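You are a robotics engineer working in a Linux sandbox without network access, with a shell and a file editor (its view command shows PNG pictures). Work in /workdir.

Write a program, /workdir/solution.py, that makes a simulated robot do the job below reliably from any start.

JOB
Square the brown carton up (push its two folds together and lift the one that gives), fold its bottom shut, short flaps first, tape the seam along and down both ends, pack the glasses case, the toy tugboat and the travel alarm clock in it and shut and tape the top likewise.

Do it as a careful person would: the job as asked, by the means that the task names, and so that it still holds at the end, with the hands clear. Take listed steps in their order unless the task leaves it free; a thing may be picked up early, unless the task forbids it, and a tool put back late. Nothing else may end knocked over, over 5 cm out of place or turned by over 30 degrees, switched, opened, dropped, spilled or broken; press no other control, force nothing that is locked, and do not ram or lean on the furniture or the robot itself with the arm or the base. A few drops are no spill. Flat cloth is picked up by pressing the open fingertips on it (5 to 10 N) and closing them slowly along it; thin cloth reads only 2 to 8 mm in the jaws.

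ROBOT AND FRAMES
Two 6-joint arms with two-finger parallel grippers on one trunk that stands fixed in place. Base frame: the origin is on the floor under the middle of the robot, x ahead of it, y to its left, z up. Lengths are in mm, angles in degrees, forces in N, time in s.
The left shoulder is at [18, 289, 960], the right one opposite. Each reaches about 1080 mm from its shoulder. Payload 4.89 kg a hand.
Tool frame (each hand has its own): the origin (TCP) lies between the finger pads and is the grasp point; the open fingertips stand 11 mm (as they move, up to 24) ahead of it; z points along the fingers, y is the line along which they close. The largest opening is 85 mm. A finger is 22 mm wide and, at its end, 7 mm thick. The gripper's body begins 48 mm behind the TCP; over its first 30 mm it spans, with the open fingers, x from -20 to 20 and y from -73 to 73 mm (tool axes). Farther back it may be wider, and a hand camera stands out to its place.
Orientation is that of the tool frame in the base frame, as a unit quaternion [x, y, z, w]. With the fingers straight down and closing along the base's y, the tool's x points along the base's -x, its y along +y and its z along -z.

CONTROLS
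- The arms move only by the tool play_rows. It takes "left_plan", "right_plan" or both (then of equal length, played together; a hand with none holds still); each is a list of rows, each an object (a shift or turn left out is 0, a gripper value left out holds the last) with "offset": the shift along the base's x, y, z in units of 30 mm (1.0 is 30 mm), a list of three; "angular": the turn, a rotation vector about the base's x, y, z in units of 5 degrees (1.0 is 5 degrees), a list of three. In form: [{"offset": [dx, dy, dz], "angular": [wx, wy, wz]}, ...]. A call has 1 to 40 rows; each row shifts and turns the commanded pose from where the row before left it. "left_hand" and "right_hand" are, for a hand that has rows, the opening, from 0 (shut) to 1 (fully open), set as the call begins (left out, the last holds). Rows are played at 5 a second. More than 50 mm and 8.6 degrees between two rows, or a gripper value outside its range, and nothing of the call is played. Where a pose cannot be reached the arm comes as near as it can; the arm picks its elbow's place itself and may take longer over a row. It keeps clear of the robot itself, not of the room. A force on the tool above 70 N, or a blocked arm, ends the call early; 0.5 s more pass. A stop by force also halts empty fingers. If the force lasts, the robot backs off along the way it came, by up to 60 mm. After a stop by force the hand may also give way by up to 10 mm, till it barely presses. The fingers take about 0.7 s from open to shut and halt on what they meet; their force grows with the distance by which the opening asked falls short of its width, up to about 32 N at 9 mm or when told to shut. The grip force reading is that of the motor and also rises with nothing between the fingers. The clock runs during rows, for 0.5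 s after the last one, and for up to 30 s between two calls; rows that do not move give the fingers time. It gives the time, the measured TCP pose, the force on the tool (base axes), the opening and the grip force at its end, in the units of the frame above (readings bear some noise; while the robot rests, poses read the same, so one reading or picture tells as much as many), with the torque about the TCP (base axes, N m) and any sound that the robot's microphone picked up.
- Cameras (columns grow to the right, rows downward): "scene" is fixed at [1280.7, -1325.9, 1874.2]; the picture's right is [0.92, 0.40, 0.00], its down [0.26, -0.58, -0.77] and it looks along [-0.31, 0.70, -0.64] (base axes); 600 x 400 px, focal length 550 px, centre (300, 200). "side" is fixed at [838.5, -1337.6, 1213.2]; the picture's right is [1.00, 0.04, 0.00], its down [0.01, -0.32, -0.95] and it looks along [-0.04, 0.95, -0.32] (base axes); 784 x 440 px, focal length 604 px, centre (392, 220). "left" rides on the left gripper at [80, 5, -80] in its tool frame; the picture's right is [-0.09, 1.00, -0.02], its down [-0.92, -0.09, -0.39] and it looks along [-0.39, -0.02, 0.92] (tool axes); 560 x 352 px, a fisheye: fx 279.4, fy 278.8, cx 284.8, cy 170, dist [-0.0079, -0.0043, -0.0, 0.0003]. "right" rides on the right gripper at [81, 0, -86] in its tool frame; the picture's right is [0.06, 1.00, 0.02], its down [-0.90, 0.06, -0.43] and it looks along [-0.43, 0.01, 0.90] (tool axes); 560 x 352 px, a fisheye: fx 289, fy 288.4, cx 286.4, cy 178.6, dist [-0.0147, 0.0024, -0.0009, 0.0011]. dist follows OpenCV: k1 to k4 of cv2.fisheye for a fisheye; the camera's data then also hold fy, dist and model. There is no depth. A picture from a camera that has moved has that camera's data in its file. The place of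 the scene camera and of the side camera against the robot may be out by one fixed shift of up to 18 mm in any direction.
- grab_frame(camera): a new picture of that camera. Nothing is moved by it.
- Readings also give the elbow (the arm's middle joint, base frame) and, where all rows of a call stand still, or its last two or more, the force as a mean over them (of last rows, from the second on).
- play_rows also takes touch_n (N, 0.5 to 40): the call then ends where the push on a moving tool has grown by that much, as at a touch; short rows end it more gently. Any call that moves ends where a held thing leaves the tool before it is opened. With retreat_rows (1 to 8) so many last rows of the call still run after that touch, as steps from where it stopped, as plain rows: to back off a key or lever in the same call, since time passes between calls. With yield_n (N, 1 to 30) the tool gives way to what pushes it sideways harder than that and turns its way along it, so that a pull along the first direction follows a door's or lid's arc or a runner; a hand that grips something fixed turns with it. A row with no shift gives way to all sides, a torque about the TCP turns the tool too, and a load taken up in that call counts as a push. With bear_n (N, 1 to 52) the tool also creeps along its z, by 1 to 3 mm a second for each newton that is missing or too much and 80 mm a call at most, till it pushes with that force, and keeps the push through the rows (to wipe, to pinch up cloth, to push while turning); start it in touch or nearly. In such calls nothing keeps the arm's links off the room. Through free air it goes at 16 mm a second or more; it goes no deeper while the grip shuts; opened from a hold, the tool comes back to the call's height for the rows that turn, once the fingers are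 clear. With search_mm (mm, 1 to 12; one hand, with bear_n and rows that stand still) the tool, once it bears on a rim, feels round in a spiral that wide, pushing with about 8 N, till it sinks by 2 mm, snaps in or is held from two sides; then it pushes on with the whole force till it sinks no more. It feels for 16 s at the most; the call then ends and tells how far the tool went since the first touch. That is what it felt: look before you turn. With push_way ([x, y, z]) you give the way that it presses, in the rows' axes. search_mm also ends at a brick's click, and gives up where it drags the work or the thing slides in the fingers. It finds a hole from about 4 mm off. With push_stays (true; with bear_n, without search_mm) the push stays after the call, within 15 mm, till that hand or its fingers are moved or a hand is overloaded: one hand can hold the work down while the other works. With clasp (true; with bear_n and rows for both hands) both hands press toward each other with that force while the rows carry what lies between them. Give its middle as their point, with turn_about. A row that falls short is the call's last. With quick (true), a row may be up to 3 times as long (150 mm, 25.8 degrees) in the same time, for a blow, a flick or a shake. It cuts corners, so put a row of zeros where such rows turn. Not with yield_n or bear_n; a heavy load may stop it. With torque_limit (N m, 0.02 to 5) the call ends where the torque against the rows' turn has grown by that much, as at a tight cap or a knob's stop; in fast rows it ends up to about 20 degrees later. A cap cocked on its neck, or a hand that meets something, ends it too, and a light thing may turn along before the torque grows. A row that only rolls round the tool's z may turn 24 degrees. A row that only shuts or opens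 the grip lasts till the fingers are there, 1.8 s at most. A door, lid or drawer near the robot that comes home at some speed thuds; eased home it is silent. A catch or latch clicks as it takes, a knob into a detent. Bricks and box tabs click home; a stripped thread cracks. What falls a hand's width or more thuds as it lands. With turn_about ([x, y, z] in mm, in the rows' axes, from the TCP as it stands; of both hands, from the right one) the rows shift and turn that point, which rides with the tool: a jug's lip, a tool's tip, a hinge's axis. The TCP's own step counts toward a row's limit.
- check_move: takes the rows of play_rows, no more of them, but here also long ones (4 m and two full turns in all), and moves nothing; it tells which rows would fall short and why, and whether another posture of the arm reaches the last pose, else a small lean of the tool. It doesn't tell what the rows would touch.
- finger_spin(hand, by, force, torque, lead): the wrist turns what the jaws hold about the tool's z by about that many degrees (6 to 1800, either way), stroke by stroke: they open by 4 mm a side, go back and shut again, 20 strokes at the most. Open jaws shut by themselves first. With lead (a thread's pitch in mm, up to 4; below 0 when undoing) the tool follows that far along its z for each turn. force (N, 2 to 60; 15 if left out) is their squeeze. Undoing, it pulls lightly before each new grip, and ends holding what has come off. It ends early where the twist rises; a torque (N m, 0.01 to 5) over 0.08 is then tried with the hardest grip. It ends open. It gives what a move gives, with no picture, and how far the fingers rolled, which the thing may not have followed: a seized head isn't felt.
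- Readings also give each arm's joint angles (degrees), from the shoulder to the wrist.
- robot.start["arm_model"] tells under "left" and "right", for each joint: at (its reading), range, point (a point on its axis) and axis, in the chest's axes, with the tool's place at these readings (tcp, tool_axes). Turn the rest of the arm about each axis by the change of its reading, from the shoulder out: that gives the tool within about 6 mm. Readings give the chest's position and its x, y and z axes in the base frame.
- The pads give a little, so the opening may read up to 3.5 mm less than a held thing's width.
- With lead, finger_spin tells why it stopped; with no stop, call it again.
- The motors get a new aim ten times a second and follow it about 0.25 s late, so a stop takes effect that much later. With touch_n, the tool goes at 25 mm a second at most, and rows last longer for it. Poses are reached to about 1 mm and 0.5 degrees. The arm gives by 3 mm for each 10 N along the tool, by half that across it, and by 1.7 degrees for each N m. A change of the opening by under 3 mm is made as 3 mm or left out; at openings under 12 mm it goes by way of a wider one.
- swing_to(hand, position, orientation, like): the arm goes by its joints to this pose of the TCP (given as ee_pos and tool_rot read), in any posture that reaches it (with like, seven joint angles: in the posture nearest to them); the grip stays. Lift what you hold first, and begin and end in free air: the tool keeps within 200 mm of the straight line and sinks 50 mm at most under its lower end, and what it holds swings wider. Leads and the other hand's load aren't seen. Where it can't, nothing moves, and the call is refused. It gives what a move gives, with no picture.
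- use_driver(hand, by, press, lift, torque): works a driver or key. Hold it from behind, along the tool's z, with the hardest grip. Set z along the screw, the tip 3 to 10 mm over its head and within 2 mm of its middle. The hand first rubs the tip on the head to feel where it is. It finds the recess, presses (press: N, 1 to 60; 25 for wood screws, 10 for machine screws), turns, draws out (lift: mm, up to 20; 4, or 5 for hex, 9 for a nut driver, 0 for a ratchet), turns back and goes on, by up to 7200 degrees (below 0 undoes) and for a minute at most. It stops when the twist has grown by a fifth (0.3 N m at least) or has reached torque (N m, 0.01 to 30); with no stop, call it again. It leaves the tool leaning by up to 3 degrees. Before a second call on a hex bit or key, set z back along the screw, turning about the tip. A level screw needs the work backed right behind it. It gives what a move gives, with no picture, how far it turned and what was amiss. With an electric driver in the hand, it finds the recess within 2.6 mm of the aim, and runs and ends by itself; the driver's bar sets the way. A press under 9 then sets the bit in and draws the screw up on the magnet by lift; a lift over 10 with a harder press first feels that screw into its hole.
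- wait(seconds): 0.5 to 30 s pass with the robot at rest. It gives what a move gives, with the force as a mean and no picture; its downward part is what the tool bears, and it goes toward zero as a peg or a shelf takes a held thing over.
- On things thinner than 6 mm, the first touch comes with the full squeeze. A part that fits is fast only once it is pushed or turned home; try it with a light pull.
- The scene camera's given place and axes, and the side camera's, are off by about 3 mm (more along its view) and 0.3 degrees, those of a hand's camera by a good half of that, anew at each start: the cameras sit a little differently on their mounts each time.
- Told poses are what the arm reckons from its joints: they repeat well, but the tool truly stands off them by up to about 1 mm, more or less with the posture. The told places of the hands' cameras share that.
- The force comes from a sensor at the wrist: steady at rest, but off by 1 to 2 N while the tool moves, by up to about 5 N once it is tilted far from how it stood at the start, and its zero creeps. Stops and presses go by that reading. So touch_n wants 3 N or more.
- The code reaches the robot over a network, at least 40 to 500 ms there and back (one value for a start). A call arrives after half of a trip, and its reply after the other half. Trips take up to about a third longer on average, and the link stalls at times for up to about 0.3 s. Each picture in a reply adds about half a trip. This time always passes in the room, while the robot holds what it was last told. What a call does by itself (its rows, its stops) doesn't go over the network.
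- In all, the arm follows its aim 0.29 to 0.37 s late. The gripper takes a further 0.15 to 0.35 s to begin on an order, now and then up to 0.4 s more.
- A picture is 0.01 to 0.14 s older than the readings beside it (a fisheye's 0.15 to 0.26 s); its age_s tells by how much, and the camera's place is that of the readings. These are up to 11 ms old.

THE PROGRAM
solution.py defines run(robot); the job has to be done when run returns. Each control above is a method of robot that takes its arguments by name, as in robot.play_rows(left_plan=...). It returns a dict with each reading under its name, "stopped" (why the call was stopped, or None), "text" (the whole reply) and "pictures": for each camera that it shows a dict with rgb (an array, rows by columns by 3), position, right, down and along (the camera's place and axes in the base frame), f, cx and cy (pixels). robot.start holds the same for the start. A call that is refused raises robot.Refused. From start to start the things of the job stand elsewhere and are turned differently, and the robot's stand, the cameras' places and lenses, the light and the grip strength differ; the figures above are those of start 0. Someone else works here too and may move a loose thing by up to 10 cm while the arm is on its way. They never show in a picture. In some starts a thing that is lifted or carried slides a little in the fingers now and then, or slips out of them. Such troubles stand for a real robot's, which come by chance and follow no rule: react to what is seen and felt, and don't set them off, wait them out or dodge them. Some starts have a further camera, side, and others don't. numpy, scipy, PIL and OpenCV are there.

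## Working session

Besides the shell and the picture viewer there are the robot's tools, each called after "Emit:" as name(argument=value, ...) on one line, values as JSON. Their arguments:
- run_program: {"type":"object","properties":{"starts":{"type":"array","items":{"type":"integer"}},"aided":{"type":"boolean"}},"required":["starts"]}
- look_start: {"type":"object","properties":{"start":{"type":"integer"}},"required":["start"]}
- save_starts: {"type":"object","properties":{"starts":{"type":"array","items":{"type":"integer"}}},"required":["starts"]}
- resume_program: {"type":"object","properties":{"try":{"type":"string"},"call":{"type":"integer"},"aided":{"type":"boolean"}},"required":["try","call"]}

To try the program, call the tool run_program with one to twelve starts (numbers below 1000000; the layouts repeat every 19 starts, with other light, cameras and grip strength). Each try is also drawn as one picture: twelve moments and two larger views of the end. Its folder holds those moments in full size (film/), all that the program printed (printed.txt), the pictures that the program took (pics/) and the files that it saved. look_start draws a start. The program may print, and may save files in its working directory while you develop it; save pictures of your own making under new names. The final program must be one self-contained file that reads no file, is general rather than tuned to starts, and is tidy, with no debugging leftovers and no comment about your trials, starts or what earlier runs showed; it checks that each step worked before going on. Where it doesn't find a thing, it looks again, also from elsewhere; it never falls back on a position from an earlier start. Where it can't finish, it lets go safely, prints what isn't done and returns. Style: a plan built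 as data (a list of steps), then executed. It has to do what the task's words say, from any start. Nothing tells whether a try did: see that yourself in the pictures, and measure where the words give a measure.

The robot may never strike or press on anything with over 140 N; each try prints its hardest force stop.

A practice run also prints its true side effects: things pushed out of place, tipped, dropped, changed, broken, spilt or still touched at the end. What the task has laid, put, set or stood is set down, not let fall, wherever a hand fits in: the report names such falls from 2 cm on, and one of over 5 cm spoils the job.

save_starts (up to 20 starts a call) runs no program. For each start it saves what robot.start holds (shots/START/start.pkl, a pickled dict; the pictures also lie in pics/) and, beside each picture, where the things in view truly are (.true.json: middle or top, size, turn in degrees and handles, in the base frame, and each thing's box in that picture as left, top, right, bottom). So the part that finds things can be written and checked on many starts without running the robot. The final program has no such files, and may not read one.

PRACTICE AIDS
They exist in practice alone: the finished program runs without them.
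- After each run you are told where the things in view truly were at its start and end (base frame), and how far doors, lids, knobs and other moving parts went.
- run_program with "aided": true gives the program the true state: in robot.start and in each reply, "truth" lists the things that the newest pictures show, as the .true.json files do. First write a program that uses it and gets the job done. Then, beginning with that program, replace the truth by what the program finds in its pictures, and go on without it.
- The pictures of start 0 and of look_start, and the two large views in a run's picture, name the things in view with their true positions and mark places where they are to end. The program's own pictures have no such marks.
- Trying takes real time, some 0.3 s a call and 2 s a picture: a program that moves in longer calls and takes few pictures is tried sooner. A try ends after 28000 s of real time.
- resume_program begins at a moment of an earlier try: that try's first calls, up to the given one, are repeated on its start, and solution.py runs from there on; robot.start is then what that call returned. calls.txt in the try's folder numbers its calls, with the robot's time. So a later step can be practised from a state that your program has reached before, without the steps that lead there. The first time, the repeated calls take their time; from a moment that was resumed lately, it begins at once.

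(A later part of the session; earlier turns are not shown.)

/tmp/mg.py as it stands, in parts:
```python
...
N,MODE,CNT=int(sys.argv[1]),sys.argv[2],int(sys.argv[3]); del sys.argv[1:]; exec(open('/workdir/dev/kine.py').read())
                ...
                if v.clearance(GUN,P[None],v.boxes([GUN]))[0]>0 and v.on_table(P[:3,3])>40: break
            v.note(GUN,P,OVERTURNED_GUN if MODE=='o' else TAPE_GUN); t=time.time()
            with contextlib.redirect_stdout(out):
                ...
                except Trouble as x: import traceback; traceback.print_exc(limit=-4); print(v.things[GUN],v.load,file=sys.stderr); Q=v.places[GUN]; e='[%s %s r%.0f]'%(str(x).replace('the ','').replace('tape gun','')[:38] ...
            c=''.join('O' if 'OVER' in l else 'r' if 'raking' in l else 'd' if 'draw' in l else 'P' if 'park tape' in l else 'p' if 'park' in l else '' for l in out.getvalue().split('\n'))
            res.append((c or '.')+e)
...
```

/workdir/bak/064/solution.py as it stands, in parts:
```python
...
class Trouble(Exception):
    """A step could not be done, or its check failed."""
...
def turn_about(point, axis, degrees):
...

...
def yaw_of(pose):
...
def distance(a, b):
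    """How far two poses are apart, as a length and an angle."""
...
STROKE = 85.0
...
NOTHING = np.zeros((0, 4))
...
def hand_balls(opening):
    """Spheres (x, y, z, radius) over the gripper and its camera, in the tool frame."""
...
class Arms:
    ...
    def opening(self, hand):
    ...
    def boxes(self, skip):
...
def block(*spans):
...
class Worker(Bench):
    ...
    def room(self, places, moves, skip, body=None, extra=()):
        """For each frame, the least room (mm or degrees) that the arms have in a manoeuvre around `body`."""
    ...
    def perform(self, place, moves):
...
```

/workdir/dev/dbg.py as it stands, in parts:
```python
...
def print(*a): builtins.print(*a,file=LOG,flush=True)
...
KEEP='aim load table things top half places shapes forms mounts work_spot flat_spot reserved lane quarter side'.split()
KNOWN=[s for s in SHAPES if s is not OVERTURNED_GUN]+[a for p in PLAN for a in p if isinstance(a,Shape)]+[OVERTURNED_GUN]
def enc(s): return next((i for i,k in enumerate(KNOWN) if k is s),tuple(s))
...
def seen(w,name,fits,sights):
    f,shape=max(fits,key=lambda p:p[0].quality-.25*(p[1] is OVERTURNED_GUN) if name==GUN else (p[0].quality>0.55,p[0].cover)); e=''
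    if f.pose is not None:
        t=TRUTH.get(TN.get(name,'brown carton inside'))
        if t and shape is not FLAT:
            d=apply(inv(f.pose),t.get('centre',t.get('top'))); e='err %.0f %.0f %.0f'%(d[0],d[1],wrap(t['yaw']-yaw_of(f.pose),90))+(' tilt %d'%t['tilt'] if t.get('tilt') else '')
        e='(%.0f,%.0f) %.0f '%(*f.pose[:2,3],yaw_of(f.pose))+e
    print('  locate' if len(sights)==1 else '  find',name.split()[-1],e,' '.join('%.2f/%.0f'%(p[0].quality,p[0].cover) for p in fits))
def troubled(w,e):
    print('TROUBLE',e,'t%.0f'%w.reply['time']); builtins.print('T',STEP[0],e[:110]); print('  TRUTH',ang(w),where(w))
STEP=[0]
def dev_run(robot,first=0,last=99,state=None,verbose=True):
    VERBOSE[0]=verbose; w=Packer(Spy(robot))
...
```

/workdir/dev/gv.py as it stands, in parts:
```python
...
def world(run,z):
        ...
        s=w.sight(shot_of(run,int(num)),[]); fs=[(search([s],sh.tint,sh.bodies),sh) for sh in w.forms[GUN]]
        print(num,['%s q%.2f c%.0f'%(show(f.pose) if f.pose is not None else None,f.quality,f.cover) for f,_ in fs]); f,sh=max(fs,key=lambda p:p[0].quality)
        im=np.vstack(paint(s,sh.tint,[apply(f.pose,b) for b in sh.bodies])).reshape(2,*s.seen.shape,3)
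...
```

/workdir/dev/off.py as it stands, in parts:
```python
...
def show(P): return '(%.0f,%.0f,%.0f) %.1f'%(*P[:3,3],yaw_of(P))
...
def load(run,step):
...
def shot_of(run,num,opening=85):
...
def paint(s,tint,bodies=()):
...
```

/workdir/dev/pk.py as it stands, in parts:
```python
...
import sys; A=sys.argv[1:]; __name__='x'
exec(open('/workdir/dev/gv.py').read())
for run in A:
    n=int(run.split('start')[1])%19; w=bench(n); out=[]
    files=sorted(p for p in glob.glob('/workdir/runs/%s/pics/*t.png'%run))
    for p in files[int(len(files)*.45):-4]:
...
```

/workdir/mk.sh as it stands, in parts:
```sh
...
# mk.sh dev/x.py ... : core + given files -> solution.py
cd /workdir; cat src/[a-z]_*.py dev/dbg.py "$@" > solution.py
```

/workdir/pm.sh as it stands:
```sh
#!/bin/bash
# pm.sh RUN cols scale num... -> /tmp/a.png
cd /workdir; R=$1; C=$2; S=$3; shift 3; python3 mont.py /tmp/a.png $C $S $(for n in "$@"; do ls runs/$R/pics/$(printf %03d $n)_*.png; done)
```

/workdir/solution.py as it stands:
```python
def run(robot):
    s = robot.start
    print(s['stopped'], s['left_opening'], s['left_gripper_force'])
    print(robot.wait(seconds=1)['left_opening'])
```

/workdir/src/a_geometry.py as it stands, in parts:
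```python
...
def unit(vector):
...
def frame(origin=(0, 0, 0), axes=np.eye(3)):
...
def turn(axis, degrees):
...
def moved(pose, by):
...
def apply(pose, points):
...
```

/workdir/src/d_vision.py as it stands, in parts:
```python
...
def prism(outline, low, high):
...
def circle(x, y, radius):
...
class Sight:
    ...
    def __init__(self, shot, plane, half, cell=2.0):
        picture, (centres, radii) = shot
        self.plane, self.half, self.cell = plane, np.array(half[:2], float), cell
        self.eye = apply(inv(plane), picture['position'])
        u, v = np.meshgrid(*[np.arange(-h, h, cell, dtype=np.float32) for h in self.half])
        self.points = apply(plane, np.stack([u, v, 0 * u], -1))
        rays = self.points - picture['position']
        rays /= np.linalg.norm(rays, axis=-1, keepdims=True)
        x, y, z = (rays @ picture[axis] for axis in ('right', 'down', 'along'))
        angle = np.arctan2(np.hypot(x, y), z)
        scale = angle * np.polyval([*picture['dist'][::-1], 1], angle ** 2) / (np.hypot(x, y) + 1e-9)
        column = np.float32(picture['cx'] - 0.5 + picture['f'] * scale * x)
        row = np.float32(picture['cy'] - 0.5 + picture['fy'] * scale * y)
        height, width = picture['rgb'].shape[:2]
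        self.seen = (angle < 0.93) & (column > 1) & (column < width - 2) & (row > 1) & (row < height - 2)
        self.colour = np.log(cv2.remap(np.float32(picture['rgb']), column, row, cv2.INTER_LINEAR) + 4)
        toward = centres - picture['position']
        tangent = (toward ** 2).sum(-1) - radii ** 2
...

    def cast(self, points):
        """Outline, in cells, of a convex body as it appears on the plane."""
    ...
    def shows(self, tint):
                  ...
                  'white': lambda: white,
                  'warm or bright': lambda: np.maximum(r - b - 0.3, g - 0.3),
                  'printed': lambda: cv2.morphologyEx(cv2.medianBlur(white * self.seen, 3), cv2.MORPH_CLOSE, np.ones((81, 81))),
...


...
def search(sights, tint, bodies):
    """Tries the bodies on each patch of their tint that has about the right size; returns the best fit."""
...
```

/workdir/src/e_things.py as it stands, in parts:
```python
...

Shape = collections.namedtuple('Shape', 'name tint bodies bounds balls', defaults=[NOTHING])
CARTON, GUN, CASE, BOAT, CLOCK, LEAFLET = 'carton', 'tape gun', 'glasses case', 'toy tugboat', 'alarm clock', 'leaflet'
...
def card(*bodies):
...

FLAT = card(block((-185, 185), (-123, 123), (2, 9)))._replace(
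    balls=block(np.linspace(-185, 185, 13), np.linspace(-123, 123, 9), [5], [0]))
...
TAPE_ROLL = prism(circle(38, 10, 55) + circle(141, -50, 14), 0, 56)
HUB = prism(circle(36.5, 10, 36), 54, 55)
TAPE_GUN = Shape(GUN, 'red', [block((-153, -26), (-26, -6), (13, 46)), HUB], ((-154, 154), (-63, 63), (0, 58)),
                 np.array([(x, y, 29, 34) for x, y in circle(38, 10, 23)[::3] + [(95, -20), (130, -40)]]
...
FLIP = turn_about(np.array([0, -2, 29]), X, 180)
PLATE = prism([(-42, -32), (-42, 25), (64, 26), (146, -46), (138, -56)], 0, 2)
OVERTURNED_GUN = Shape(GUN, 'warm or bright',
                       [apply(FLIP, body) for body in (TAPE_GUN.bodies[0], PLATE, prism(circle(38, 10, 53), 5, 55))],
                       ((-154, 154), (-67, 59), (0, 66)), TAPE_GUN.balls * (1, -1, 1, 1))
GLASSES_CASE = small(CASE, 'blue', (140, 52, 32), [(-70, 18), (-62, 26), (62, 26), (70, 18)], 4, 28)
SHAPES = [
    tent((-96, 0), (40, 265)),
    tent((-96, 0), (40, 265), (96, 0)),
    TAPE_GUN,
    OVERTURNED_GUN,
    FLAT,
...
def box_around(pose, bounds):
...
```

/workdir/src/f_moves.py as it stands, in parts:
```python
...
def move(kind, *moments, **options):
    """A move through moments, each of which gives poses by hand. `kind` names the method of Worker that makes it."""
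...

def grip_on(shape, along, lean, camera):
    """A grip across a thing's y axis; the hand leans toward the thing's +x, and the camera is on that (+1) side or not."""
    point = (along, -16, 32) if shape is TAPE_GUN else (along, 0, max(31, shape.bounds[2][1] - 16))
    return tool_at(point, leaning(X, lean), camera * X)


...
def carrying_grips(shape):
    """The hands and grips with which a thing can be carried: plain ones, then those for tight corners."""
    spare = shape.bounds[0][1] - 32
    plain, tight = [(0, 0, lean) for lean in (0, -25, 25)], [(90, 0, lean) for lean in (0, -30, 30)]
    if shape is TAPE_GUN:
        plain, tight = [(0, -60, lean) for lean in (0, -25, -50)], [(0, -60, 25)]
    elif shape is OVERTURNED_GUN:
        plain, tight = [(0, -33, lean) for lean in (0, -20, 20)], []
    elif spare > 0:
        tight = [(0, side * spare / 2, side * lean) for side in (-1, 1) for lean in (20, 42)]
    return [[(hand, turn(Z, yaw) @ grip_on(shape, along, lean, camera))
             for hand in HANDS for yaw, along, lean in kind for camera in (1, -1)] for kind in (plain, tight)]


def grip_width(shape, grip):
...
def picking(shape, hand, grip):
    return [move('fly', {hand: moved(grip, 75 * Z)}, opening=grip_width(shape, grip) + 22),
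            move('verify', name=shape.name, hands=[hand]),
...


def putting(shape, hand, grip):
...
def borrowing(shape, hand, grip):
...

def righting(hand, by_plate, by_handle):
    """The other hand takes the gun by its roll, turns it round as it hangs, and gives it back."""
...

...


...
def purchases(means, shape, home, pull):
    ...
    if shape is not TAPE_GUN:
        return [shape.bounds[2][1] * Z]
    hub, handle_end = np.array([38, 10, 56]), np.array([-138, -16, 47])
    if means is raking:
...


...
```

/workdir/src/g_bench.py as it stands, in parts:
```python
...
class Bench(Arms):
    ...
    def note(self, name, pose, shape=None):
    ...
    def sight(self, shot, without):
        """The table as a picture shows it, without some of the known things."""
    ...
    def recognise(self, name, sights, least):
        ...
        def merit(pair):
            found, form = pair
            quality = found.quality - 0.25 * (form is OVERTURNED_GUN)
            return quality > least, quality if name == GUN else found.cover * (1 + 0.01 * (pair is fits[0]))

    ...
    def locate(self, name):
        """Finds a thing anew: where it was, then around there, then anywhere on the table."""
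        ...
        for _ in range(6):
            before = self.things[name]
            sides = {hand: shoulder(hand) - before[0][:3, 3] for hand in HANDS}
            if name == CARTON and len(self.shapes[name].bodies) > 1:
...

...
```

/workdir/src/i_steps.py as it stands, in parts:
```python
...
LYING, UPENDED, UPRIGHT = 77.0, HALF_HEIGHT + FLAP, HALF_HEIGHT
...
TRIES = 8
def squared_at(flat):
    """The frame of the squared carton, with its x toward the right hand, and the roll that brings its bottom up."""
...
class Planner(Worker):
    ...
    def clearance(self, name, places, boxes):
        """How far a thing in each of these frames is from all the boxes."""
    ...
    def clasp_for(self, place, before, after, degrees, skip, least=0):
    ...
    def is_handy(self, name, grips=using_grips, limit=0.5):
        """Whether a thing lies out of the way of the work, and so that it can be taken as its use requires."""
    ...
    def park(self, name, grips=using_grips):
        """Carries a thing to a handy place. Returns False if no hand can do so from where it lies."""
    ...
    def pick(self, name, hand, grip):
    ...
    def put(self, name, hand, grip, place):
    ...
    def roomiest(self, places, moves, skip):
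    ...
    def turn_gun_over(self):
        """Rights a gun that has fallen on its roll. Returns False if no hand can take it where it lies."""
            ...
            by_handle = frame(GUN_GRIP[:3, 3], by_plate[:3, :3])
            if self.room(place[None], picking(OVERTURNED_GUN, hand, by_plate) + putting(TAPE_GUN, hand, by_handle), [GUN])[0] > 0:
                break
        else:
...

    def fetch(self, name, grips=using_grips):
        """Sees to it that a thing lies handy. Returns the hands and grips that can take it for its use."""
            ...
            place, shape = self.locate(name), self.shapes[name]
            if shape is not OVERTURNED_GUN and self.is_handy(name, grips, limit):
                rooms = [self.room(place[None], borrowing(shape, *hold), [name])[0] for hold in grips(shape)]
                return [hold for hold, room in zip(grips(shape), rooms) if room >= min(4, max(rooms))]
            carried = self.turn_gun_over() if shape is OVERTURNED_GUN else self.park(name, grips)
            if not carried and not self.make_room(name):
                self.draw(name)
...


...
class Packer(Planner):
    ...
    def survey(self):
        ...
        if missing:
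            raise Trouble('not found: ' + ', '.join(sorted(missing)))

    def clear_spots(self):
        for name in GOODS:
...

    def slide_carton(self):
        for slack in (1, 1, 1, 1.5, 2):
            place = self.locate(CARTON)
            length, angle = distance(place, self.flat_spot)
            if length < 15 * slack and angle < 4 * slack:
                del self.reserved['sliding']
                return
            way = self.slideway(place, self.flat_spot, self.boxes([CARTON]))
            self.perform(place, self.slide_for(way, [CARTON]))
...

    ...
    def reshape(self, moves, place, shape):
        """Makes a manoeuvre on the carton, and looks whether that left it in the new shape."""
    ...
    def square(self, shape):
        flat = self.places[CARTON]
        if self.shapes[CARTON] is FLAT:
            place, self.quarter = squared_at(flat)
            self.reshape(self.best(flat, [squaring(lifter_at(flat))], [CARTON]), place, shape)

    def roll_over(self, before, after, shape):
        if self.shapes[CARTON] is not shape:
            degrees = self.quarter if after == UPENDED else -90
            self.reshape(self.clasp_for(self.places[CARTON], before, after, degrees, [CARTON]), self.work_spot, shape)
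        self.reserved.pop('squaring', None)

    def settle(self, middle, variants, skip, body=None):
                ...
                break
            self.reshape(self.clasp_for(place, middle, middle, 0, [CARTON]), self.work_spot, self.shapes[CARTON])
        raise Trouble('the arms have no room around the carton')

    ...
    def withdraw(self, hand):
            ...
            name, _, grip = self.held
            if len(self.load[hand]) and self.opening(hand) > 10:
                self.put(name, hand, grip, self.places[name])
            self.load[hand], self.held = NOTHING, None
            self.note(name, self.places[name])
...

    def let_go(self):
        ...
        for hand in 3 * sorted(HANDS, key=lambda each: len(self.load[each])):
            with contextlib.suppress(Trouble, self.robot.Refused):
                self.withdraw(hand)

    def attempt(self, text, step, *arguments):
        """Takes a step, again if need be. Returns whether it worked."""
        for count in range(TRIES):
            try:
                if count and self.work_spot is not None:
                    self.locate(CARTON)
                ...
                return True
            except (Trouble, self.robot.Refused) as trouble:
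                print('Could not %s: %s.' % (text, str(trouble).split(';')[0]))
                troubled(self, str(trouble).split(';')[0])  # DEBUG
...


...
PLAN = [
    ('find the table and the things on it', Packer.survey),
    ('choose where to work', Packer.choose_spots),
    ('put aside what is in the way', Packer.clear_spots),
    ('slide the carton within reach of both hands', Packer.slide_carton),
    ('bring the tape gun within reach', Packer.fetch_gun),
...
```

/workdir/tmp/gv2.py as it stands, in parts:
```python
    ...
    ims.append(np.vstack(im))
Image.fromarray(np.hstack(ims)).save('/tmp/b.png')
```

View /tmp/a.png

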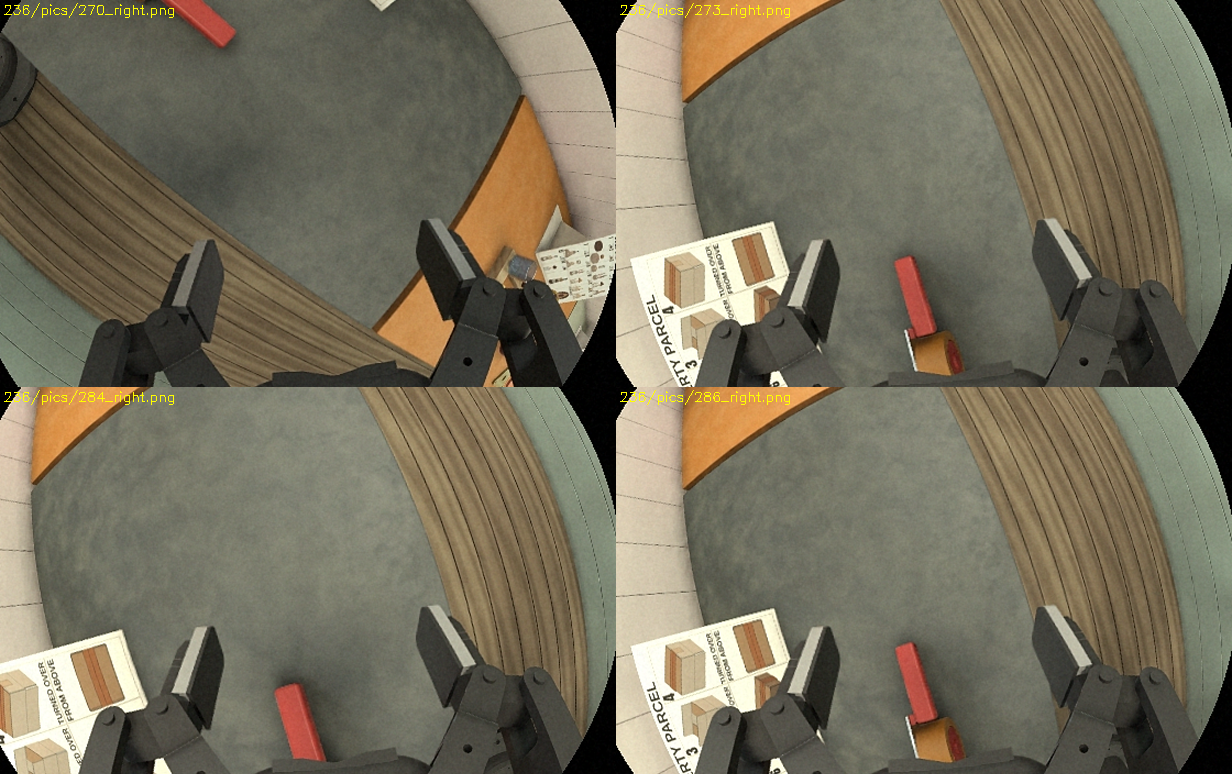

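```bash
cd /workdir && ./pm.sh 064_start236 2 1.1 277 278 280 281; ls runs/064_start236/film
```

```text
00_0s.png
01_59s.png
02_99s.png
03_172s.png
04_246s.png
05_351s.png
06_491s.png
07_682s.png
08_911s.png
09_1150s.png
10_1371s.png
11_1547s.png
```

View /tmp/a.png

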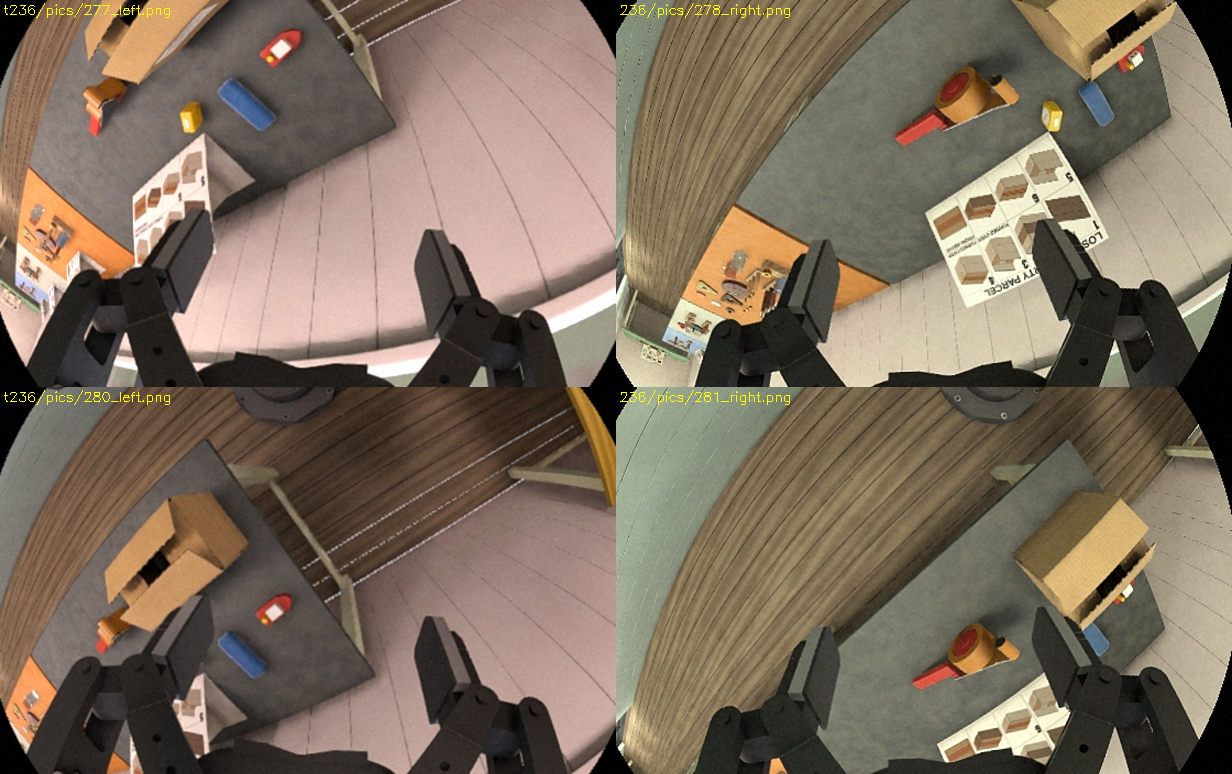

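```bash
cd /workdir
cat dev/ed.py; cat > tmp/gv3.py <<'EOF'
import sys; A=sys.argv[1:]; __name__='x'
exec(open('/workdir/dev/gv.py').read())
def seen(*a): pass
w=world(A[0],float(A[1])); run=A[0]
PARTS=[TAPE_GUN.bodies[0],PLATE,prism([(75,48),(128,-42),(126,-44)],5,55),prism(circle(38,10,53),5,55)]
def edge(pitch):
    pose=turn(X,90)@turn(Z,pitch)@frame((-28,5,0))
    pose=moved(pose,-apply(pose,np.vstack([TAPE_ROLL,PARTS[0]]))[:,2].min()*Z)
    return Shape(GUN,'warm or bright',[apply(pose,b) for b in PARTS],None)
F=w.forms[GUN]+[edge(p) for p in (7.3,-129.7,159.5)]
ims=[]
for grp in A[2:]:
    S=[w.sight(shot_of(run,int(n)),[LEAFLET]) for n in grp.split(',')]
    fs=[(search(S,sh.tint,sh.bodies),sh) for sh in F]
    print(grp,['%s q%.2f c%.0f'%(show(f.pose) if f.pose is not None else None,f.quality,f.cover) for f,_ in fs]); f,sh=max(fs,key=lambda p:p[0].quality)
    for s in S:
        im=np.vstack(paint(s,sh.tint,[apply(f.pose,b) for b in sh.bodies])).reshape(2,*s.seen.shape,3)
        c=np.int32(s.cast(apply(f.pose,sh.bodies[-1])).mean(0)); im=np.pad(im,((0,0),(150,150),(150,150),(0,0)))[:,c[1]:c[1]+300,c[0]:c[0]+300]
        if im.shape[1:3]==(300,300): ims.append(np.vstack(im))
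Image.fromarray(np.hstack(ims)).save('/tmp/b.png')
EOF
time python3 tmp/gv3.py 064_start236 716.5 277,278,280,281 278
```

```text
def sub(path,*pairs):
    s=open(path).read()
    for a,b in pairs:
        assert a in s,(path,a)
        s=s.replace(a,b)
    open(path,'w').write(s)
def cut(path,a,b,new):
    s=open(path).read(); i=s.index(a); j=s.index(b,i) if b else len(s)
    open(path,'w').write(s[:i]+new+s[j:])
T [ 0. -5.] 0.0
277,278,280,281 ['(709,174,716) -74.3 q0.23 c-1876', '(867,-321,716) 134.6 q0.34 c16913', '(828,-328,716) 132.9 q0.40 c22389', '(835,-338,716) 148.2 q0.40 c18475', '(869,-293,716) -46.4 q0.65 c26330']
278 ['(864,-338,716) 127.6 q0.50 c1218', '(878,-327,716) 133.8 q0.50 c6282', '(839,-324,716) 129.5 q0.45 c5989', '(842,-343,716) 152.4 q0.65 c7206', '(873,-295,716) -46.7 q0.82 c8346']
real	0m17.138s
user	0m17.072s
sys	0m0.512s
```

View /tmp/b.png

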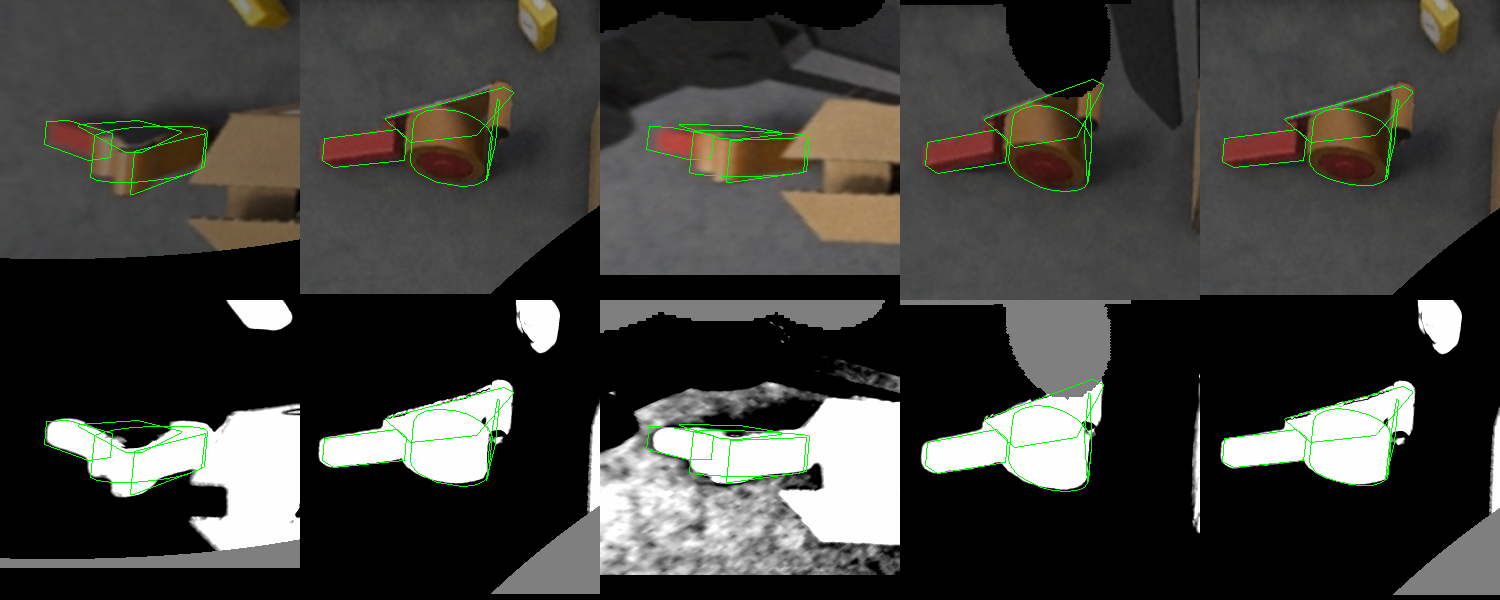

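```bash
cd /workdir && cat > tmp/gv4.py <<'EOF'
import sys; A=sys.argv[1:]; __name__='x'
exec(open('/workdir/dev/gv.py').read())
def seen(*a): pass
import builtins
PARTS=[TAPE_GUN.bodies[0],PLATE,prism([(75,48),(128,-42),(126,-44)],5,55),prism([(122,-40),(132,-62),(146,-58)],5,55),prism(circle(38,10,53),5,55)]
def edge(pitch):
    pose=turn(X,90)@turn(Z,pitch)@frame((-28,5,0))
    pose=moved(pose,-apply(pose,np.vstack([TAPE_ROLL,PARTS[0]]))[:,2].min()*Z)
    return Shape(GUN,'warm or bright',[apply(pose,b) for b in PARTS],None)
for run in A:
  w=world(run,718)
  F=w.forms[GUN]+[edge(p) for p in (7.3,-129.7,159.5)]+[Shape(GUN,'warm or bright',PARTS,None)]
  cnt=0
  for p in sorted(glob.glob('/workdir/runs/%s/pics/*t.png'%run))[6:]:
    n=int(p.split('/')[-1].split('_')[0]); sh=shot_of(run,n)
    if not 960<sh[0]['position'][2]<1200: continue
    s=w.sight(sh,[LEAFLET]); f=search([s],'red',TAPE_GUN.bodies)
    if f.quality<0.55: continue
    c=apply(f.pose,(0,0,29))-sh[0]['position']
    if unit(c)@sh[0]['along']<0.96: continue
    builtins.print(run[-3:],n,'%.2f'%f.quality,' '.join('%.2f'%search([s],x.tint,x.bodies).quality for x in F[1:]),flush=True); cnt+=1
    if cnt>=3: break
EOF
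ls -d runs/063_start* runs/064_start* | xargs -n1 basename | grep -v "224\|243" | OMP_NUM_THREADS=1 OPENBLAS_NUM_THREADS=1 timeout 570 xargs -P2 -n1 python3 tmp/gv4.py 2>&1 | grep -v "^T" | sort > /tmp/gv4.txt; paste -d'|' - - - < /tmp/gv4.txt
```

```text
225 124 0.99 0.49 0.47 0.54 0.57 0.93|225 227 1.00 0.58 0.51 0.46 0.49 0.94|225 469 1.00 0.56 0.53 0.45 0.49 0.94
226 118 1.00 0.51 0.54 0.38 0.44 0.94|226 137 0.94 0.56 0.47 0.41 0.44 0.94|226 216 0.85 0.58 0.47 0.40 0.43 0.94
227 131 0.98 0.48 0.38 0.26 0.59 0.86|227 152 1.00 0.47 0.50 0.42 0.48 0.95|227 233 1.00 0.48 0.48 0.42 0.47 0.94
228 103 1.00 0.57 0.50 0.43 0.48 0.94|228 201 1.00 0.56 0.51 0.44 0.49 0.95|228 466 1.00 0.48 0.49 0.43 0.50 0.94
229 134 1.00 0.54 0.44 0.56 0.60 0.90|229 234 0.90 0.49 0.48 0.42 0.46 0.93|229 250 1.00 0.51 0.49 0.40 0.48 0.94
230 122 1.00 0.49 0.49 0.42 0.45 0.93|230 211 1.00 0.49 0.49 0.42 0.47 0.93|230 257 0.83 0.33 0.45 0.34 0.24 0.75
231 147 0.99 0.46 0.45 0.30 0.47 0.87|231 162 0.99 0.42 0.54 0.41 0.41 0.93|231 166 0.75 0.47 0.38 0.31 0.24 0.69
232 159 1.00 0.55 0.43 0.32 0.35 0.93|232 49 1.00 0.37 0.48 0.43 0.53 0.93|232 71 1.00 0.57 0.62 0.40 0.42 0.92
233 124 1.00 0.59 0.57 0.43 0.43 0.92|233 141 1.00 0.48 0.52 0.42 0.50 0.97|233 226 1.00 0.49 0.51 0.41 0.49 0.97
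234 160 0.98 0.53 0.56 0.40 0.41 0.90|234 174 1.00 0.59 0.46 0.45 0.46 0.94|234 258 0.95 0.55 0.47 0.43 0.44 0.94
235 150 1.00 0.53 0.41 0.51 0.59 0.85|235 167 1.00 0.53 0.41 0.52 0.60 0.85|235 240 1.00 0.53 0.45 0.51 0.60 0.86
236 123 1.00 0.47 0.46 0.55 0.54 0.91|236 142 1.00 0.52 0.49 0.44 0.44 0.90|236 229 1.00 0.54 0.52 0.46 0.48 0.90
237 121 1.00 0.54 0.55 0.51 0.51 0.92|237 138 0.98 0.51 0.57 0.21 0.46 0.91|237 158 1.00 0.56 0.44 0.29 0.42 0.94
238 121 1.00 0.66 0.55 0.48 0.54 0.92|238 224 0.87 0.60 0.53 0.45 0.50 0.93|238 469 0.87 0.56 0.56 0.47 0.48 0.94
239 142 1.00 0.54 0.43 0.37 0.53 0.80|239 181 1.00 0.51 0.50 0.43 0.51 0.90|239 195 1.00 0.46 0.52 0.41 0.43 0.94
240 104 1.00 0.49 0.51 0.42 0.47 0.95|240 194 1.00 0.50 0.51 0.42 0.45 0.96|240 437 1.00 0.49 0.49 0.42 0.47 0.94
241 119 1.00 0.55 0.54 0.36 0.41 0.92|241 206 1.00 0.54 0.54 0.41 0.44 0.91|241 439 1.00 0.57 0.54 0.41 0.42 0.92
242 126 1.00 0.49 0.44 0.56 0.62 0.89|242 229 1.00 0.49 0.49 0.40 0.47 0.92|242 484 1.00 0.51 0.49 0.39 0.44 0.94
244 128 0.98 0.45 0.48 0.60 0.58 0.92|244 232 0.95 0.57 0.52 0.43 0.46 0.91|244 478 0.95 0.55 0.51 0.44 0.46 0.92
245 101 1.00 0.51 0.52 0.38 0.44 0.95|245 121 1.00 0.56 0.48 0.44 0.43 0.95|245 205 1.00 0.56 0.48 0.38 0.42 0.94
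246 128 1.00 0.53 0.45 0.56 0.44 0.94|246 153 1.00 0.49 0.46 0.41 0.46 0.93|246 235 1.00 0.50 0.48 0.43 0.47 0.94
247 102 1.00 0.58 0.50 0.44 0.47 0.93|247 188 1.00 0.56 0.50 0.46 0.47 0.92|247 432 1.00 0.57 0.51 0.45 0.49 0.93
```

```bash
cd /workdir && cat > tmp/e.py <<'EOF'
import sys; sys.path.insert(0,'dev'); from ed import *
sub('src/e_things.py',
("'name tint bodies bounds balls', defaults=[NOTHING])","'name tint bodies bounds balls tumble', defaults=[NOTHING, None])"),
('''FLAT = card(block(''','''def on_rim(pitch):
    """The gun as a fall may leave it: on its rim, its weight over the origin and its plate toward +y."""
    tumble = turn(X, 90) @ turn(Z, pitch) @ frame((-28, 5, -29))
    tumble = moved(tumble, -apply(tumble, TAPE_ROLL)[:, 2].min() * Z)
    bodies = [apply(tumble, body) for body in (HANDLE, PLATE, *LOOSE_TAPE, WOUND_TAPE)]
    balls = np.column_stack([apply(tumble, TAPE_GUN.balls[:, :3]), TAPE_GUN.balls[:, 3]])
    return Shape(GUN, 'warm or bright', bodies, card(*bodies).bounds, balls, tumble)


FLAT = card(block('''),
('''TAPE_GUN = Shape(GUN, 'red', [block((-153, -26), (-26, -6), (13, 46)), HUB], (''','''HANDLE = block((-153, -26), (-26, -6), (13, 46))
PLATE = prism([(-42, -32), (-42, 25), (64, 26), (146, -46), (138, -56)], 0, 2)
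WOUND_TAPE = prism(circle(38, 10, 53), 5, 55)
LOOSE_TAPE = [prism([(75, 48), (128, -42), (126, -44)], 5, 55), prism([(122, -40), (132, -62), (146, -58)], 5, 55)]
TAPE_GUN = Shape(GUN, 'red', [HANDLE, HUB], ('''),
('''PLATE = prism([(-42, -32), (-42, 25), (64, 26), (146, -46), (138, -56)], 0, 2)
OVERTURNED_GUN = Shape(GUN, 'warm or bright',
                       [apply(FLIP, body) for body in (TAPE_GUN.bodies[0], PLATE, prism(circle(38, 10, 53), 5, 55))],
                       ((-154, 154), (-67, 59), (0, 66)), TAPE_GUN.balls * (1, -1, 1, 1))
''','''OVERTURNED_GUN = Shape(GUN, 'warm or bright', [apply(FLIP, body) for body in (HANDLE, PLATE, WOUND_TAPE)],
                       ((-154, 154), (-67, 59), (0, 66)), TAPE_GUN.balls * (1, -1, 1, 1))
FALLEN_GUNS = [OVERTURNED_GUN, on_rim(7.3), on_rim(159.5), on_rim(-129.7)]
'''),
("    OVERTURNED_GUN,\n",""))
sub('src/f_moves.py',
('''    point = (along, -16, 32) if shape is TAPE_GUN else (along, 0, max(31, shape.bounds[2][1] - 16))
''','''    top = shape.bounds[2][1] if shape.tumble is None else shape.bodies[-1][:, 2].max()
    point = (along, -16, 32) if shape is TAPE_GUN else (along, 0, max(31, top - 16))
'''),
('''    elif shape is OVERTURNED_GUN:
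        plain, tight = [(0, -33, lean) for lean in (0, -20, 20)], []
''','''    elif shape is OVERTURNED_GUN:
        plain, tight = [(0, -33, lean) for lean in (0, -20, 20)], []
    elif shape.name == GUN:
        plain, tight = [(0, 0, lean) for lean in ((-15, -30) if shape.bounds[2][1] > 200 else (0, -15, 15))], []
'''),
('''def righting(''','''def tipped(degrees):
    return turn_about(28 * Y, X, -degrees)


def laying_flat(shape, hand, grip):
    """Sets the gun down on its rim, tips it as far as the hand can follow, and draws the fingers out from under it."""
    arc = [{hand: tipped(angle) @ grip} for angle in range(0, 69, 4)]
    clear = arc[-1][hand] @ frame(-70 * Z)
    return [*putting(shape, hand, grip)[:3],
            move('glide', *arc, step=8),
            move('release', hand=hand, opening=STROKE),
            move('glide', {hand: clear}, step=6),
            move('glide', {hand: moved(clear, 100 * Z)})]


def righting('''))
sub('src/g_bench.py',
("found.quality - 0.25 * (form is OVERTURNED_GUN)","found.quality - 0.1 * (name == GUN and form is not TAPE_GUN)"),
("            before = self.things[name]\n","            before = box_around(self.places[name], self.shapes[name].bounds)\n"))
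sub('src/i_steps.py',
('''    def fetch(self, name, grips=using_grips):''','''    def lay_gun_flat(self):
        """Rights a gun that has fallen on its rim. Returns False if no hand can take it where it stands."""
        place, shape = self.places[GUN], self.shapes[GUN]
        spots = self.spots((np.clip(shape.bounds[0], -110, 110), (-40, 140), (0, 0)), 40, range(0, 360, 15), 20)
        free = spots[self.clearance(GUN, np.array([spots, spots @ tipped(90)]), self.boxes([GUN])).min(0) > 15]
        for hand, grip in carrying_grips(shape)[0]:
            moves = laying_flat(shape, hand, grip)
            if self.room(place[None], picking(shape, hand, grip), [GUN])[0] > 0 and np.any(self.room(free, moves, [GUN]) > 0):
                spot = self.roomiest(free, moves, [GUN])
                print('  lay flat', hand, spot[:3, 3].round(), round(yaw_of(spot)), self.room(spot[None], moves, [GUN]))  # DEBUG
                self.pick(GUN, hand, grip)
                self.perform(spot, moves)
                self.note(GUN, spot @ tipped(90) @ shape.tumble, TAPE_GUN)
                self.held = None
                return True
        return False

    def fetch(self, name, grips=using_grips):'''),
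('''            if shape is not OVERTURNED_GUN and self.is_handy(name, grips, limit):
                rooms = [self.room(place[None], borrowing(shape, *hold), [name])[0] for hold in grips(shape)]
                return [hold for hold, room in zip(grips(shape), rooms) if room >= min(4, max(rooms))]
            carried = self.turn_gun_over() if shape is OVERTURNED_GUN else self.park(name, grips)
''','''            if name == GUN and shape is not TAPE_GUN:
                carried = self.turn_gun_over() if shape is OVERTURNED_GUN else self.lay_gun_flat()
            elif self.is_handy(name, grips, limit):
                rooms = [self.room(place[None], borrowing(shape, *hold), [name])[0] for hold in grips(shape)]
                return [hold for hold, room in zip(grips(shape), rooms) if room >= min(4, max(rooms))]
            else:
                carried = self.park(name, grips)
'''),
('''            raise Trouble('not found: ' + ', '.join(sorted(missing)))
''','''            raise Trouble('not found: ' + ', '.join(sorted(missing)))
        self.forms[GUN] += FALLEN_GUNS
'''),
('''    def slide_carton(self):
        for slack in (1, 1, 1, 1.5, 2):
            place = self.locate(CARTON)
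            length, angle = distance(place, self.flat_spot)
            if length < 15 * slack and angle < 4 * slack:
                del self.reserved['sliding']
                return
''','''    def is_on_flat_spot(self, slack):
        length, angle = distance(self.places[CARTON], self.flat_spot)
        return length < 15 * slack and angle < 4 * slack

    def slide_carton(self):
        for slack in (1, 1, 1, 1.5, 2):
            place = self.locate(CARTON)
            if self.is_on_flat_spot(slack):
                self.reserved.pop('sliding', None)
                return
'''),
('''        flat = self.places[CARTON]
        if self.shapes[CARTON] is FLAT:
            place, self.quarter = squared_at(flat)
''','''        if self.shapes[CARTON] is FLAT:
            if not self.is_on_flat_spot(1.5):
                self.slide_carton()
            flat = self.places[CARTON]
            place, self.quarter = squared_at(flat)
'''),
('''    def roll_over(self, before, after, shape):
        if self.shapes[CARTON] is not shape:
            degrees = self.quarter if after == UPENDED else -90
            self.reshape(self.clasp_for(self.places[CARTON], before, after, degrees, [CARTON]), self.work_spot, shape)
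''','''    def carry_back(self, middle):
        self.reshape(self.clasp_for(self.places[CARTON], middle, middle, 0, [CARTON]), self.work_spot, self.shapes[CARTON])

    def roll_over(self, before, after, shape):
        """If the carton has strayed to where it cannot be rolled, it is first carried back."""
        def rolling():
            return self.clasp_for(self.places[CARTON], before, after, self.quarter if after == UPENDED else -90, [CARTON])

        if self.shapes[CARTON] is not shape:
            try:
                moves = rolling()
            except Trouble:
                self.carry_back(before)
                moves = rolling()
            self.reshape(moves, self.work_spot, shape)
'''),
('''            self.reshape(self.clasp_for(place, middle, middle, 0, [CARTON]), self.work_spot, self.shapes[CARTON])
        raise''','''            self.carry_back(middle)
        raise'''),
('''            if len(self.load[hand]) and self.opening(hand) > 10:
                self.put(name, hand, grip, self.places[name])
''','''            if len(self.load[hand]):
                self.grip(hand, 0)
                if self.opening(hand) > 10:
                    self.perform(self.places[name], putting(self.shapes[name], hand, grip)[1:])
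'''),
('''            with contextlib.suppress(Trouble, self.robot.Refused):
                self.withdraw''','''            with contextlib.suppress(Exception):
                self.withdraw'''),
('''        """Takes a step, again if need be. Returns whether it worked."""
        for count in range(TRIES):
            try:
''','''        """Takes a step; whatever goes wrong, lets go and takes it again. Returns whether it worked."""
        for count in range(TRIES):
            try:
                if self.held:
                    raise Trouble('the %s is still in the %s hand' % self.held[:2])
'''),
("            except (Trouble, self.robot.Refused) as trouble:\n","            except Exception as trouble:\n"))
sub('dev/dbg.py',("KNOWN=[s for s in SHAPES if s is not OVERTURNED_GUN]+[a for p in PLAN for a in p if isinstance(a,Shape)]+[OVERTURNED_GUN]","KNOWN=SHAPES+[a for p in PLAN for a in p if isinstance(a,Shape)]+FALLEN_GUNS"),
(".25*(p[1] is OVERTURNED_GUN)",".1*(p[1] is not TAPE_GUN)"),
("def troubled(w,e):\n","def troubled(w,e):\n    import sys,traceback\n    if not isinstance(sys.exc_info()[1],Trouble): builtins.print(traceback.format_exc()[-900:])\n"))
sub('dev/mg.py',("v.note(GUN,P,OVERTURNED_GUN if MODE=='o' else TAPE_GUN)","v.note(GUN,P,OVERTURNED_GUN if MODE=='o' else FALLEN_GUNS[1+k%3] if MODE=='e' else TAPE_GUN)"),
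("'O' if 'OVER' in l else","'O' if 'OVER' in l else 'L' if 'lay flat' in l else"))
EOF
python3 tmp/e.py && ./fin.sh && python3 - <<'EOF'
exec(open('/workdir/solution.py').read())
for s in FALLEN_GUNS[1:]: print(np.round(s.bounds).tolist(), s.bodies[-1][:,2].max().round(), s.bodies[0][:,2].min().round(), 'handle x',s.bodies[0][:,0].mean().round())
EOF
time (echo 8 2 5 13 | tr ' ' '\n' | OMP_NUM_THREADS=1 OPENBLAS_NUM_THREADS=1 timeout 550 xargs -P2 -I{} python3 dev/mg.py {} e 3 2>&1 | tail)
```

```text
unknown: {'trouble'}
used once: ['run']
1882 lines; longest 130
[[-179.0, 124.0], [-26.0, 29.0], [0.0, 113.0]] 113.0 0.0 handle x -115.0
[[-96.0, 177.0], [-26.0, 29.0], [2.0, 156.0]] 107.0 2.0 handle x 114.0
[[-116.0, 115.0], [-26.0, 29.0], [2.0, 225.0]] 108.0 114.0 handle x 67.0
8 e LP dLP dL[there is no room for right arm at [ 91 (911,-516,717) 88.9 r857] dLP dLP dL[there is no room for right arm at [ 91 (916,-556,717) 87.8 r867]
2 e LP dLP dL[there is no room for right arm at [ 93 (930,-482,716) 99.9 r872] dLP dLP dL[there is no room for right arm at [ 93 (933,-551,716) 98.9 r882]
5 e LP dLP dL[there is no room for right arm at [ 89 (899,-382,720) 104.9 r840] dLP LP dL[there is no room for right arm at [ 90 (909,-424,720) 103.9 r849]
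13 e ddLP LP dL[there is no room for left arm at [ 379 (379,-390,712) -12.1 r320] LP LP dL[there is no room for right arm at [ 37 (375,-549,712) -13.1 r340]
real	1m19.268s
user	2m16.166s
sys	0m2.032s
```

```bash
cd /workdir && cat > tmp/e.py <<'EOF'
import sys; sys.path.insert(0,'dev'); from ed import *
sub('src/f_moves.py',
('''def grip_on(shape''','''def crown(shape):
    """The height of a thing over its origin."""
    return shape.bounds[2][1] if shape.tumble is None else shape.bodies[-1][:, 2].max()


def grip_on(shape'''),
('''    top = shape.bounds[2][1] if shape.tumble is None else shape.bodies[-1][:, 2].max()
''',''),
("max(31, top - 16)","max(31, crown(shape) - 16)"),
("return [shape.bounds[2][1] * Z]","return [crown(shape) * Z]"),
('''    spare = shape.bounds[0][1] - 32
''','''    spare, cameras = shape.bounds[0][1] - 32, (1, -1)
'''),
('''        plain, tight = [(0, 0, lean) for lean in ((-15, -30) if shape.bounds[2][1] > 200 else (0, -15, 15))], []
''','''        low_side = -np.sign(max(np.vstack(shape.bodies), key=lambda point: point[2])[0])
        plain, tight, cameras = [(0, 0, low_side * lean) for lean in (10, 25, 40)], [], [low_side]
'''),
("for yaw, along, lean in kind for camera in (1, -1)]","for yaw, along, lean in kind for camera in cameras]"),
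('''    return [move('fly', {hand: moved(grip, 75 * Z)}, opening=grip_width(shape, grip) + 22),''',
'''    return [move('fly', {hand: moved(grip, (75 + shape.bounds[2][1] - crown(shape)) * Z)}, opening=grip_width(shape, grip) + 22),'''))
EOF
python3 tmp/e.py && ./fin.sh && python3 - <<'EOF'
exec(open('/workdir/solution.py').read())
for s in FALLEN_GUNS[1:]:
    for h,g in carrying_grips(s)[0][:3]:
        B=hand_balls(78); C=apply(g,B[:,:3]); far=B[:,2]<-45
        P=np.vstack([a+(b-a)*t for body in s.bodies for a in body[::2] for b in body[1::3] for t in (0,.3,.6,1)])
        print(round((np.linalg.norm(C[far,None]-P,axis=-1)-B[far,3:]).min()),end=' ')
    print()
EOF
time (echo 8 2 5 13 | tr ' ' '\n' | OMP_NUM_THREADS=1 OPENBLAS_NUM_THREADS=1 timeout 550 xargs -P2 -I{} python3 dev/mg.py {} e 3 2>&1 | tail); head -c 700 dev/x217.py | grep -v "^S=" | cut -c1-200; echo; tail -n 11 dev/x217.py | cut -c1-250
```

```text
unknown: {'trouble'}
used once: ['run']
1887 lines; longest 130
30 30 27 
31 30 29 
21 27 25 
8 e LP ddLP d[there is no room for right arm at [ 99 (1002,-522,717) 80.0 r947] LP ddLP d[there is no room for right arm at [ 98 (992,-566,717) 70.8 r943]
2 e dLP ddLP d[there is no room for right arm at [101 (1020,-503,716) 91.1 r963] LP ddLP d[there is no room for right arm at [100 (1010,-547,716) 81.8 r958]
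5 e LP dLP d[there is no room for right arm at [ 97 (982,-427,720) 96.1 r922] dLP dLP d[there is no room for right arm at [ 96 (972,-471,720) 86.8 r913]
13 e ddLP LP d[there is no room for right arm at [ 33 (315,-446,712) -20.9 r256] LP LP d[there is no room for right arm at [ 32 (305,-490,712) -30.2 r255]

def run(robot):
    VERBOSE[0]=True; w=Packer(Spy(robot)); restore(w,'gASVaBYAAAAAAAB9lCiMBXRhYmxllEdAhmQAAAAAAIwGdGhpbmdzlH2UKIwHbGVhZmxldJSMFm51bXB5Ll9jb3JlLm11bHRpYXJyYXmUjAxfcmVjb25zdHJ1Y3SUk5SMBW51bXB5lIwHbmRhcn

    VERBOSE[0]=True; w=Packer(Spy(robot)); restore(w,'gASVaBYAAAAAAAB9lCiMBXRhYmxllEdAhmQAAAAAAIwGdGhpbmdzlH2UKIwHbGVhZmxldJSMFm51bXB5Ll9jb3JlLm11bHRpYXJyYXmUjAxfcmVjb25zdHJ1Y3SUk5SMBW51bXB5lIwHbmRhcnJheZSTlEsAhZRDAWKUh5RSlChLAUsESwSGlGgIjAVkdHlwZZST
    for h in HANDS: w.shot(h)
    H=Packer.creep
    def cr(s,ways,**k):
        h=next(iter(ways))
        if len(s.load[OTHER[h]]):
            s.shot(h); t=TRUTH.get('red tape gun'); print('  TRUTH',t and (t['centre'],t['yaw'],t.get('tilt'),t['handles']),'goal',ways[h][0][:3,3].round(),ways[h][0][:3,1].round(2))
        H(s,ways,**k)
    Packer.creep=cr
    for st in PLAN[19:]:
        if not w.attempt(*st): builtins.print('GAVE UP'); break
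real	1m17.709s
user	2m13.352s
sys	0m1.825s
```

```bash
cd /workdir && cat > tmp/e.py <<'EOF'
import sys; sys.path.insert(0,'dev'); from ed import *
sub('src/e_things.py',(", on_rim(159.5), on_rim(-129.7)]",", on_rim(159.5)]"))
sub('src/f_moves.py',
('''        low_side = -np.sign(max(np.vstack(shape.bodies), key=lambda point: point[2])[0])
        plain, tight, cameras = [(0, 0, low_side * lean) for lean in (10, 25, 40)], [], [low_side]
''','''        plain, tight, cameras = [(0, 0, lean) for lean in (0, 20, -20, 35)], [], [1]
'''))
EOF
python3 tmp/e.py && ./fin.sh && python3 - <<'EOF'
exec(open('/workdir/solution.py').read())
for s in FALLEN_GUNS[1:]:
    for h,g in carrying_grips(s)[0][:4]+[(0,grip_on(s,0,-35,1))]:
        B=hand_balls(78); C=apply(g,B[:,:3]); far=B[:,2]<-45
        P=np.vstack([a+(b-a)*t for body in s.bodies for a in body[::2] for b in body[1::3] for t in (0,.3,.6,1)])
        print(round((np.linalg.norm(C[far,None]-P,axis=-1)-B[far,3:]).min()),end=' ')
    print()
EOF
sed -i 's/FALLEN_GUNS\[1+k%3\]/FALLEN_GUNS[1+k%2]/' dev/mg.py
time (echo 8 2 5 13 | tr ' ' '\n' | OMP_NUM_THREADS=1 OPENBLAS_NUM_THREADS=1 timeout 550 xargs -P2 -I{} python3 dev/mg.py {} e 4 2>&1 | tail); grep -c . runs/064_start236/calls.txt; ls runs/064_start236/pics/*t.png | grep -v 000_ | grep -n "263_\|265_\|268_\|270_"; grep grab_frame runs/064_start236/calls.txt | sed -n 40,52p | tr '\n' ';'; ls -d runs/*_start8 runs/*_start217 runs/*_start27 2>/dev/null
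```

```text
unknown: {'trouble'}
used once: ['run']
1886 lines; longest 130
30 26 30 21 28 
29 30 1 29 -18 
8 e LP dLP dLP dLP dLP dLP dLP dLP
2 e LP dLP dLP dLP dLP dLP dLP dLP
5 e LP LP LP dLP dLP LP dLP dLP
13 e ddLP LP ddLP LP LP LP dddLP LP
505
40:runs/064_start236/pics/263_left.png
41:runs/064_start236/pics/265_right.png
42:runs/064_start236/pics/268_left.png
43:runs/064_start236/pics/270_right.png
220 672.0 s grab_frame;222 676.9 s grab_frame;224 682.1 s grab_frame;226 687.1 s grab_frame;229 699.3 s grab_frame;233 715.2 s grab_frame;234 715.4 s grab_frame;236 717.8 s grab_frame;237 717.9 s grab_frame;239 734.9 s grab_frame;241 737.6 s grab_frame;244 747.4 s grab_frame;245 747.6 s grab_frame;runs/049_start8
runs/059_start217
runs/060_start217
runs/061_start217
real	1m30.282s
user	2m35.879s
sys	0m1.995s
```

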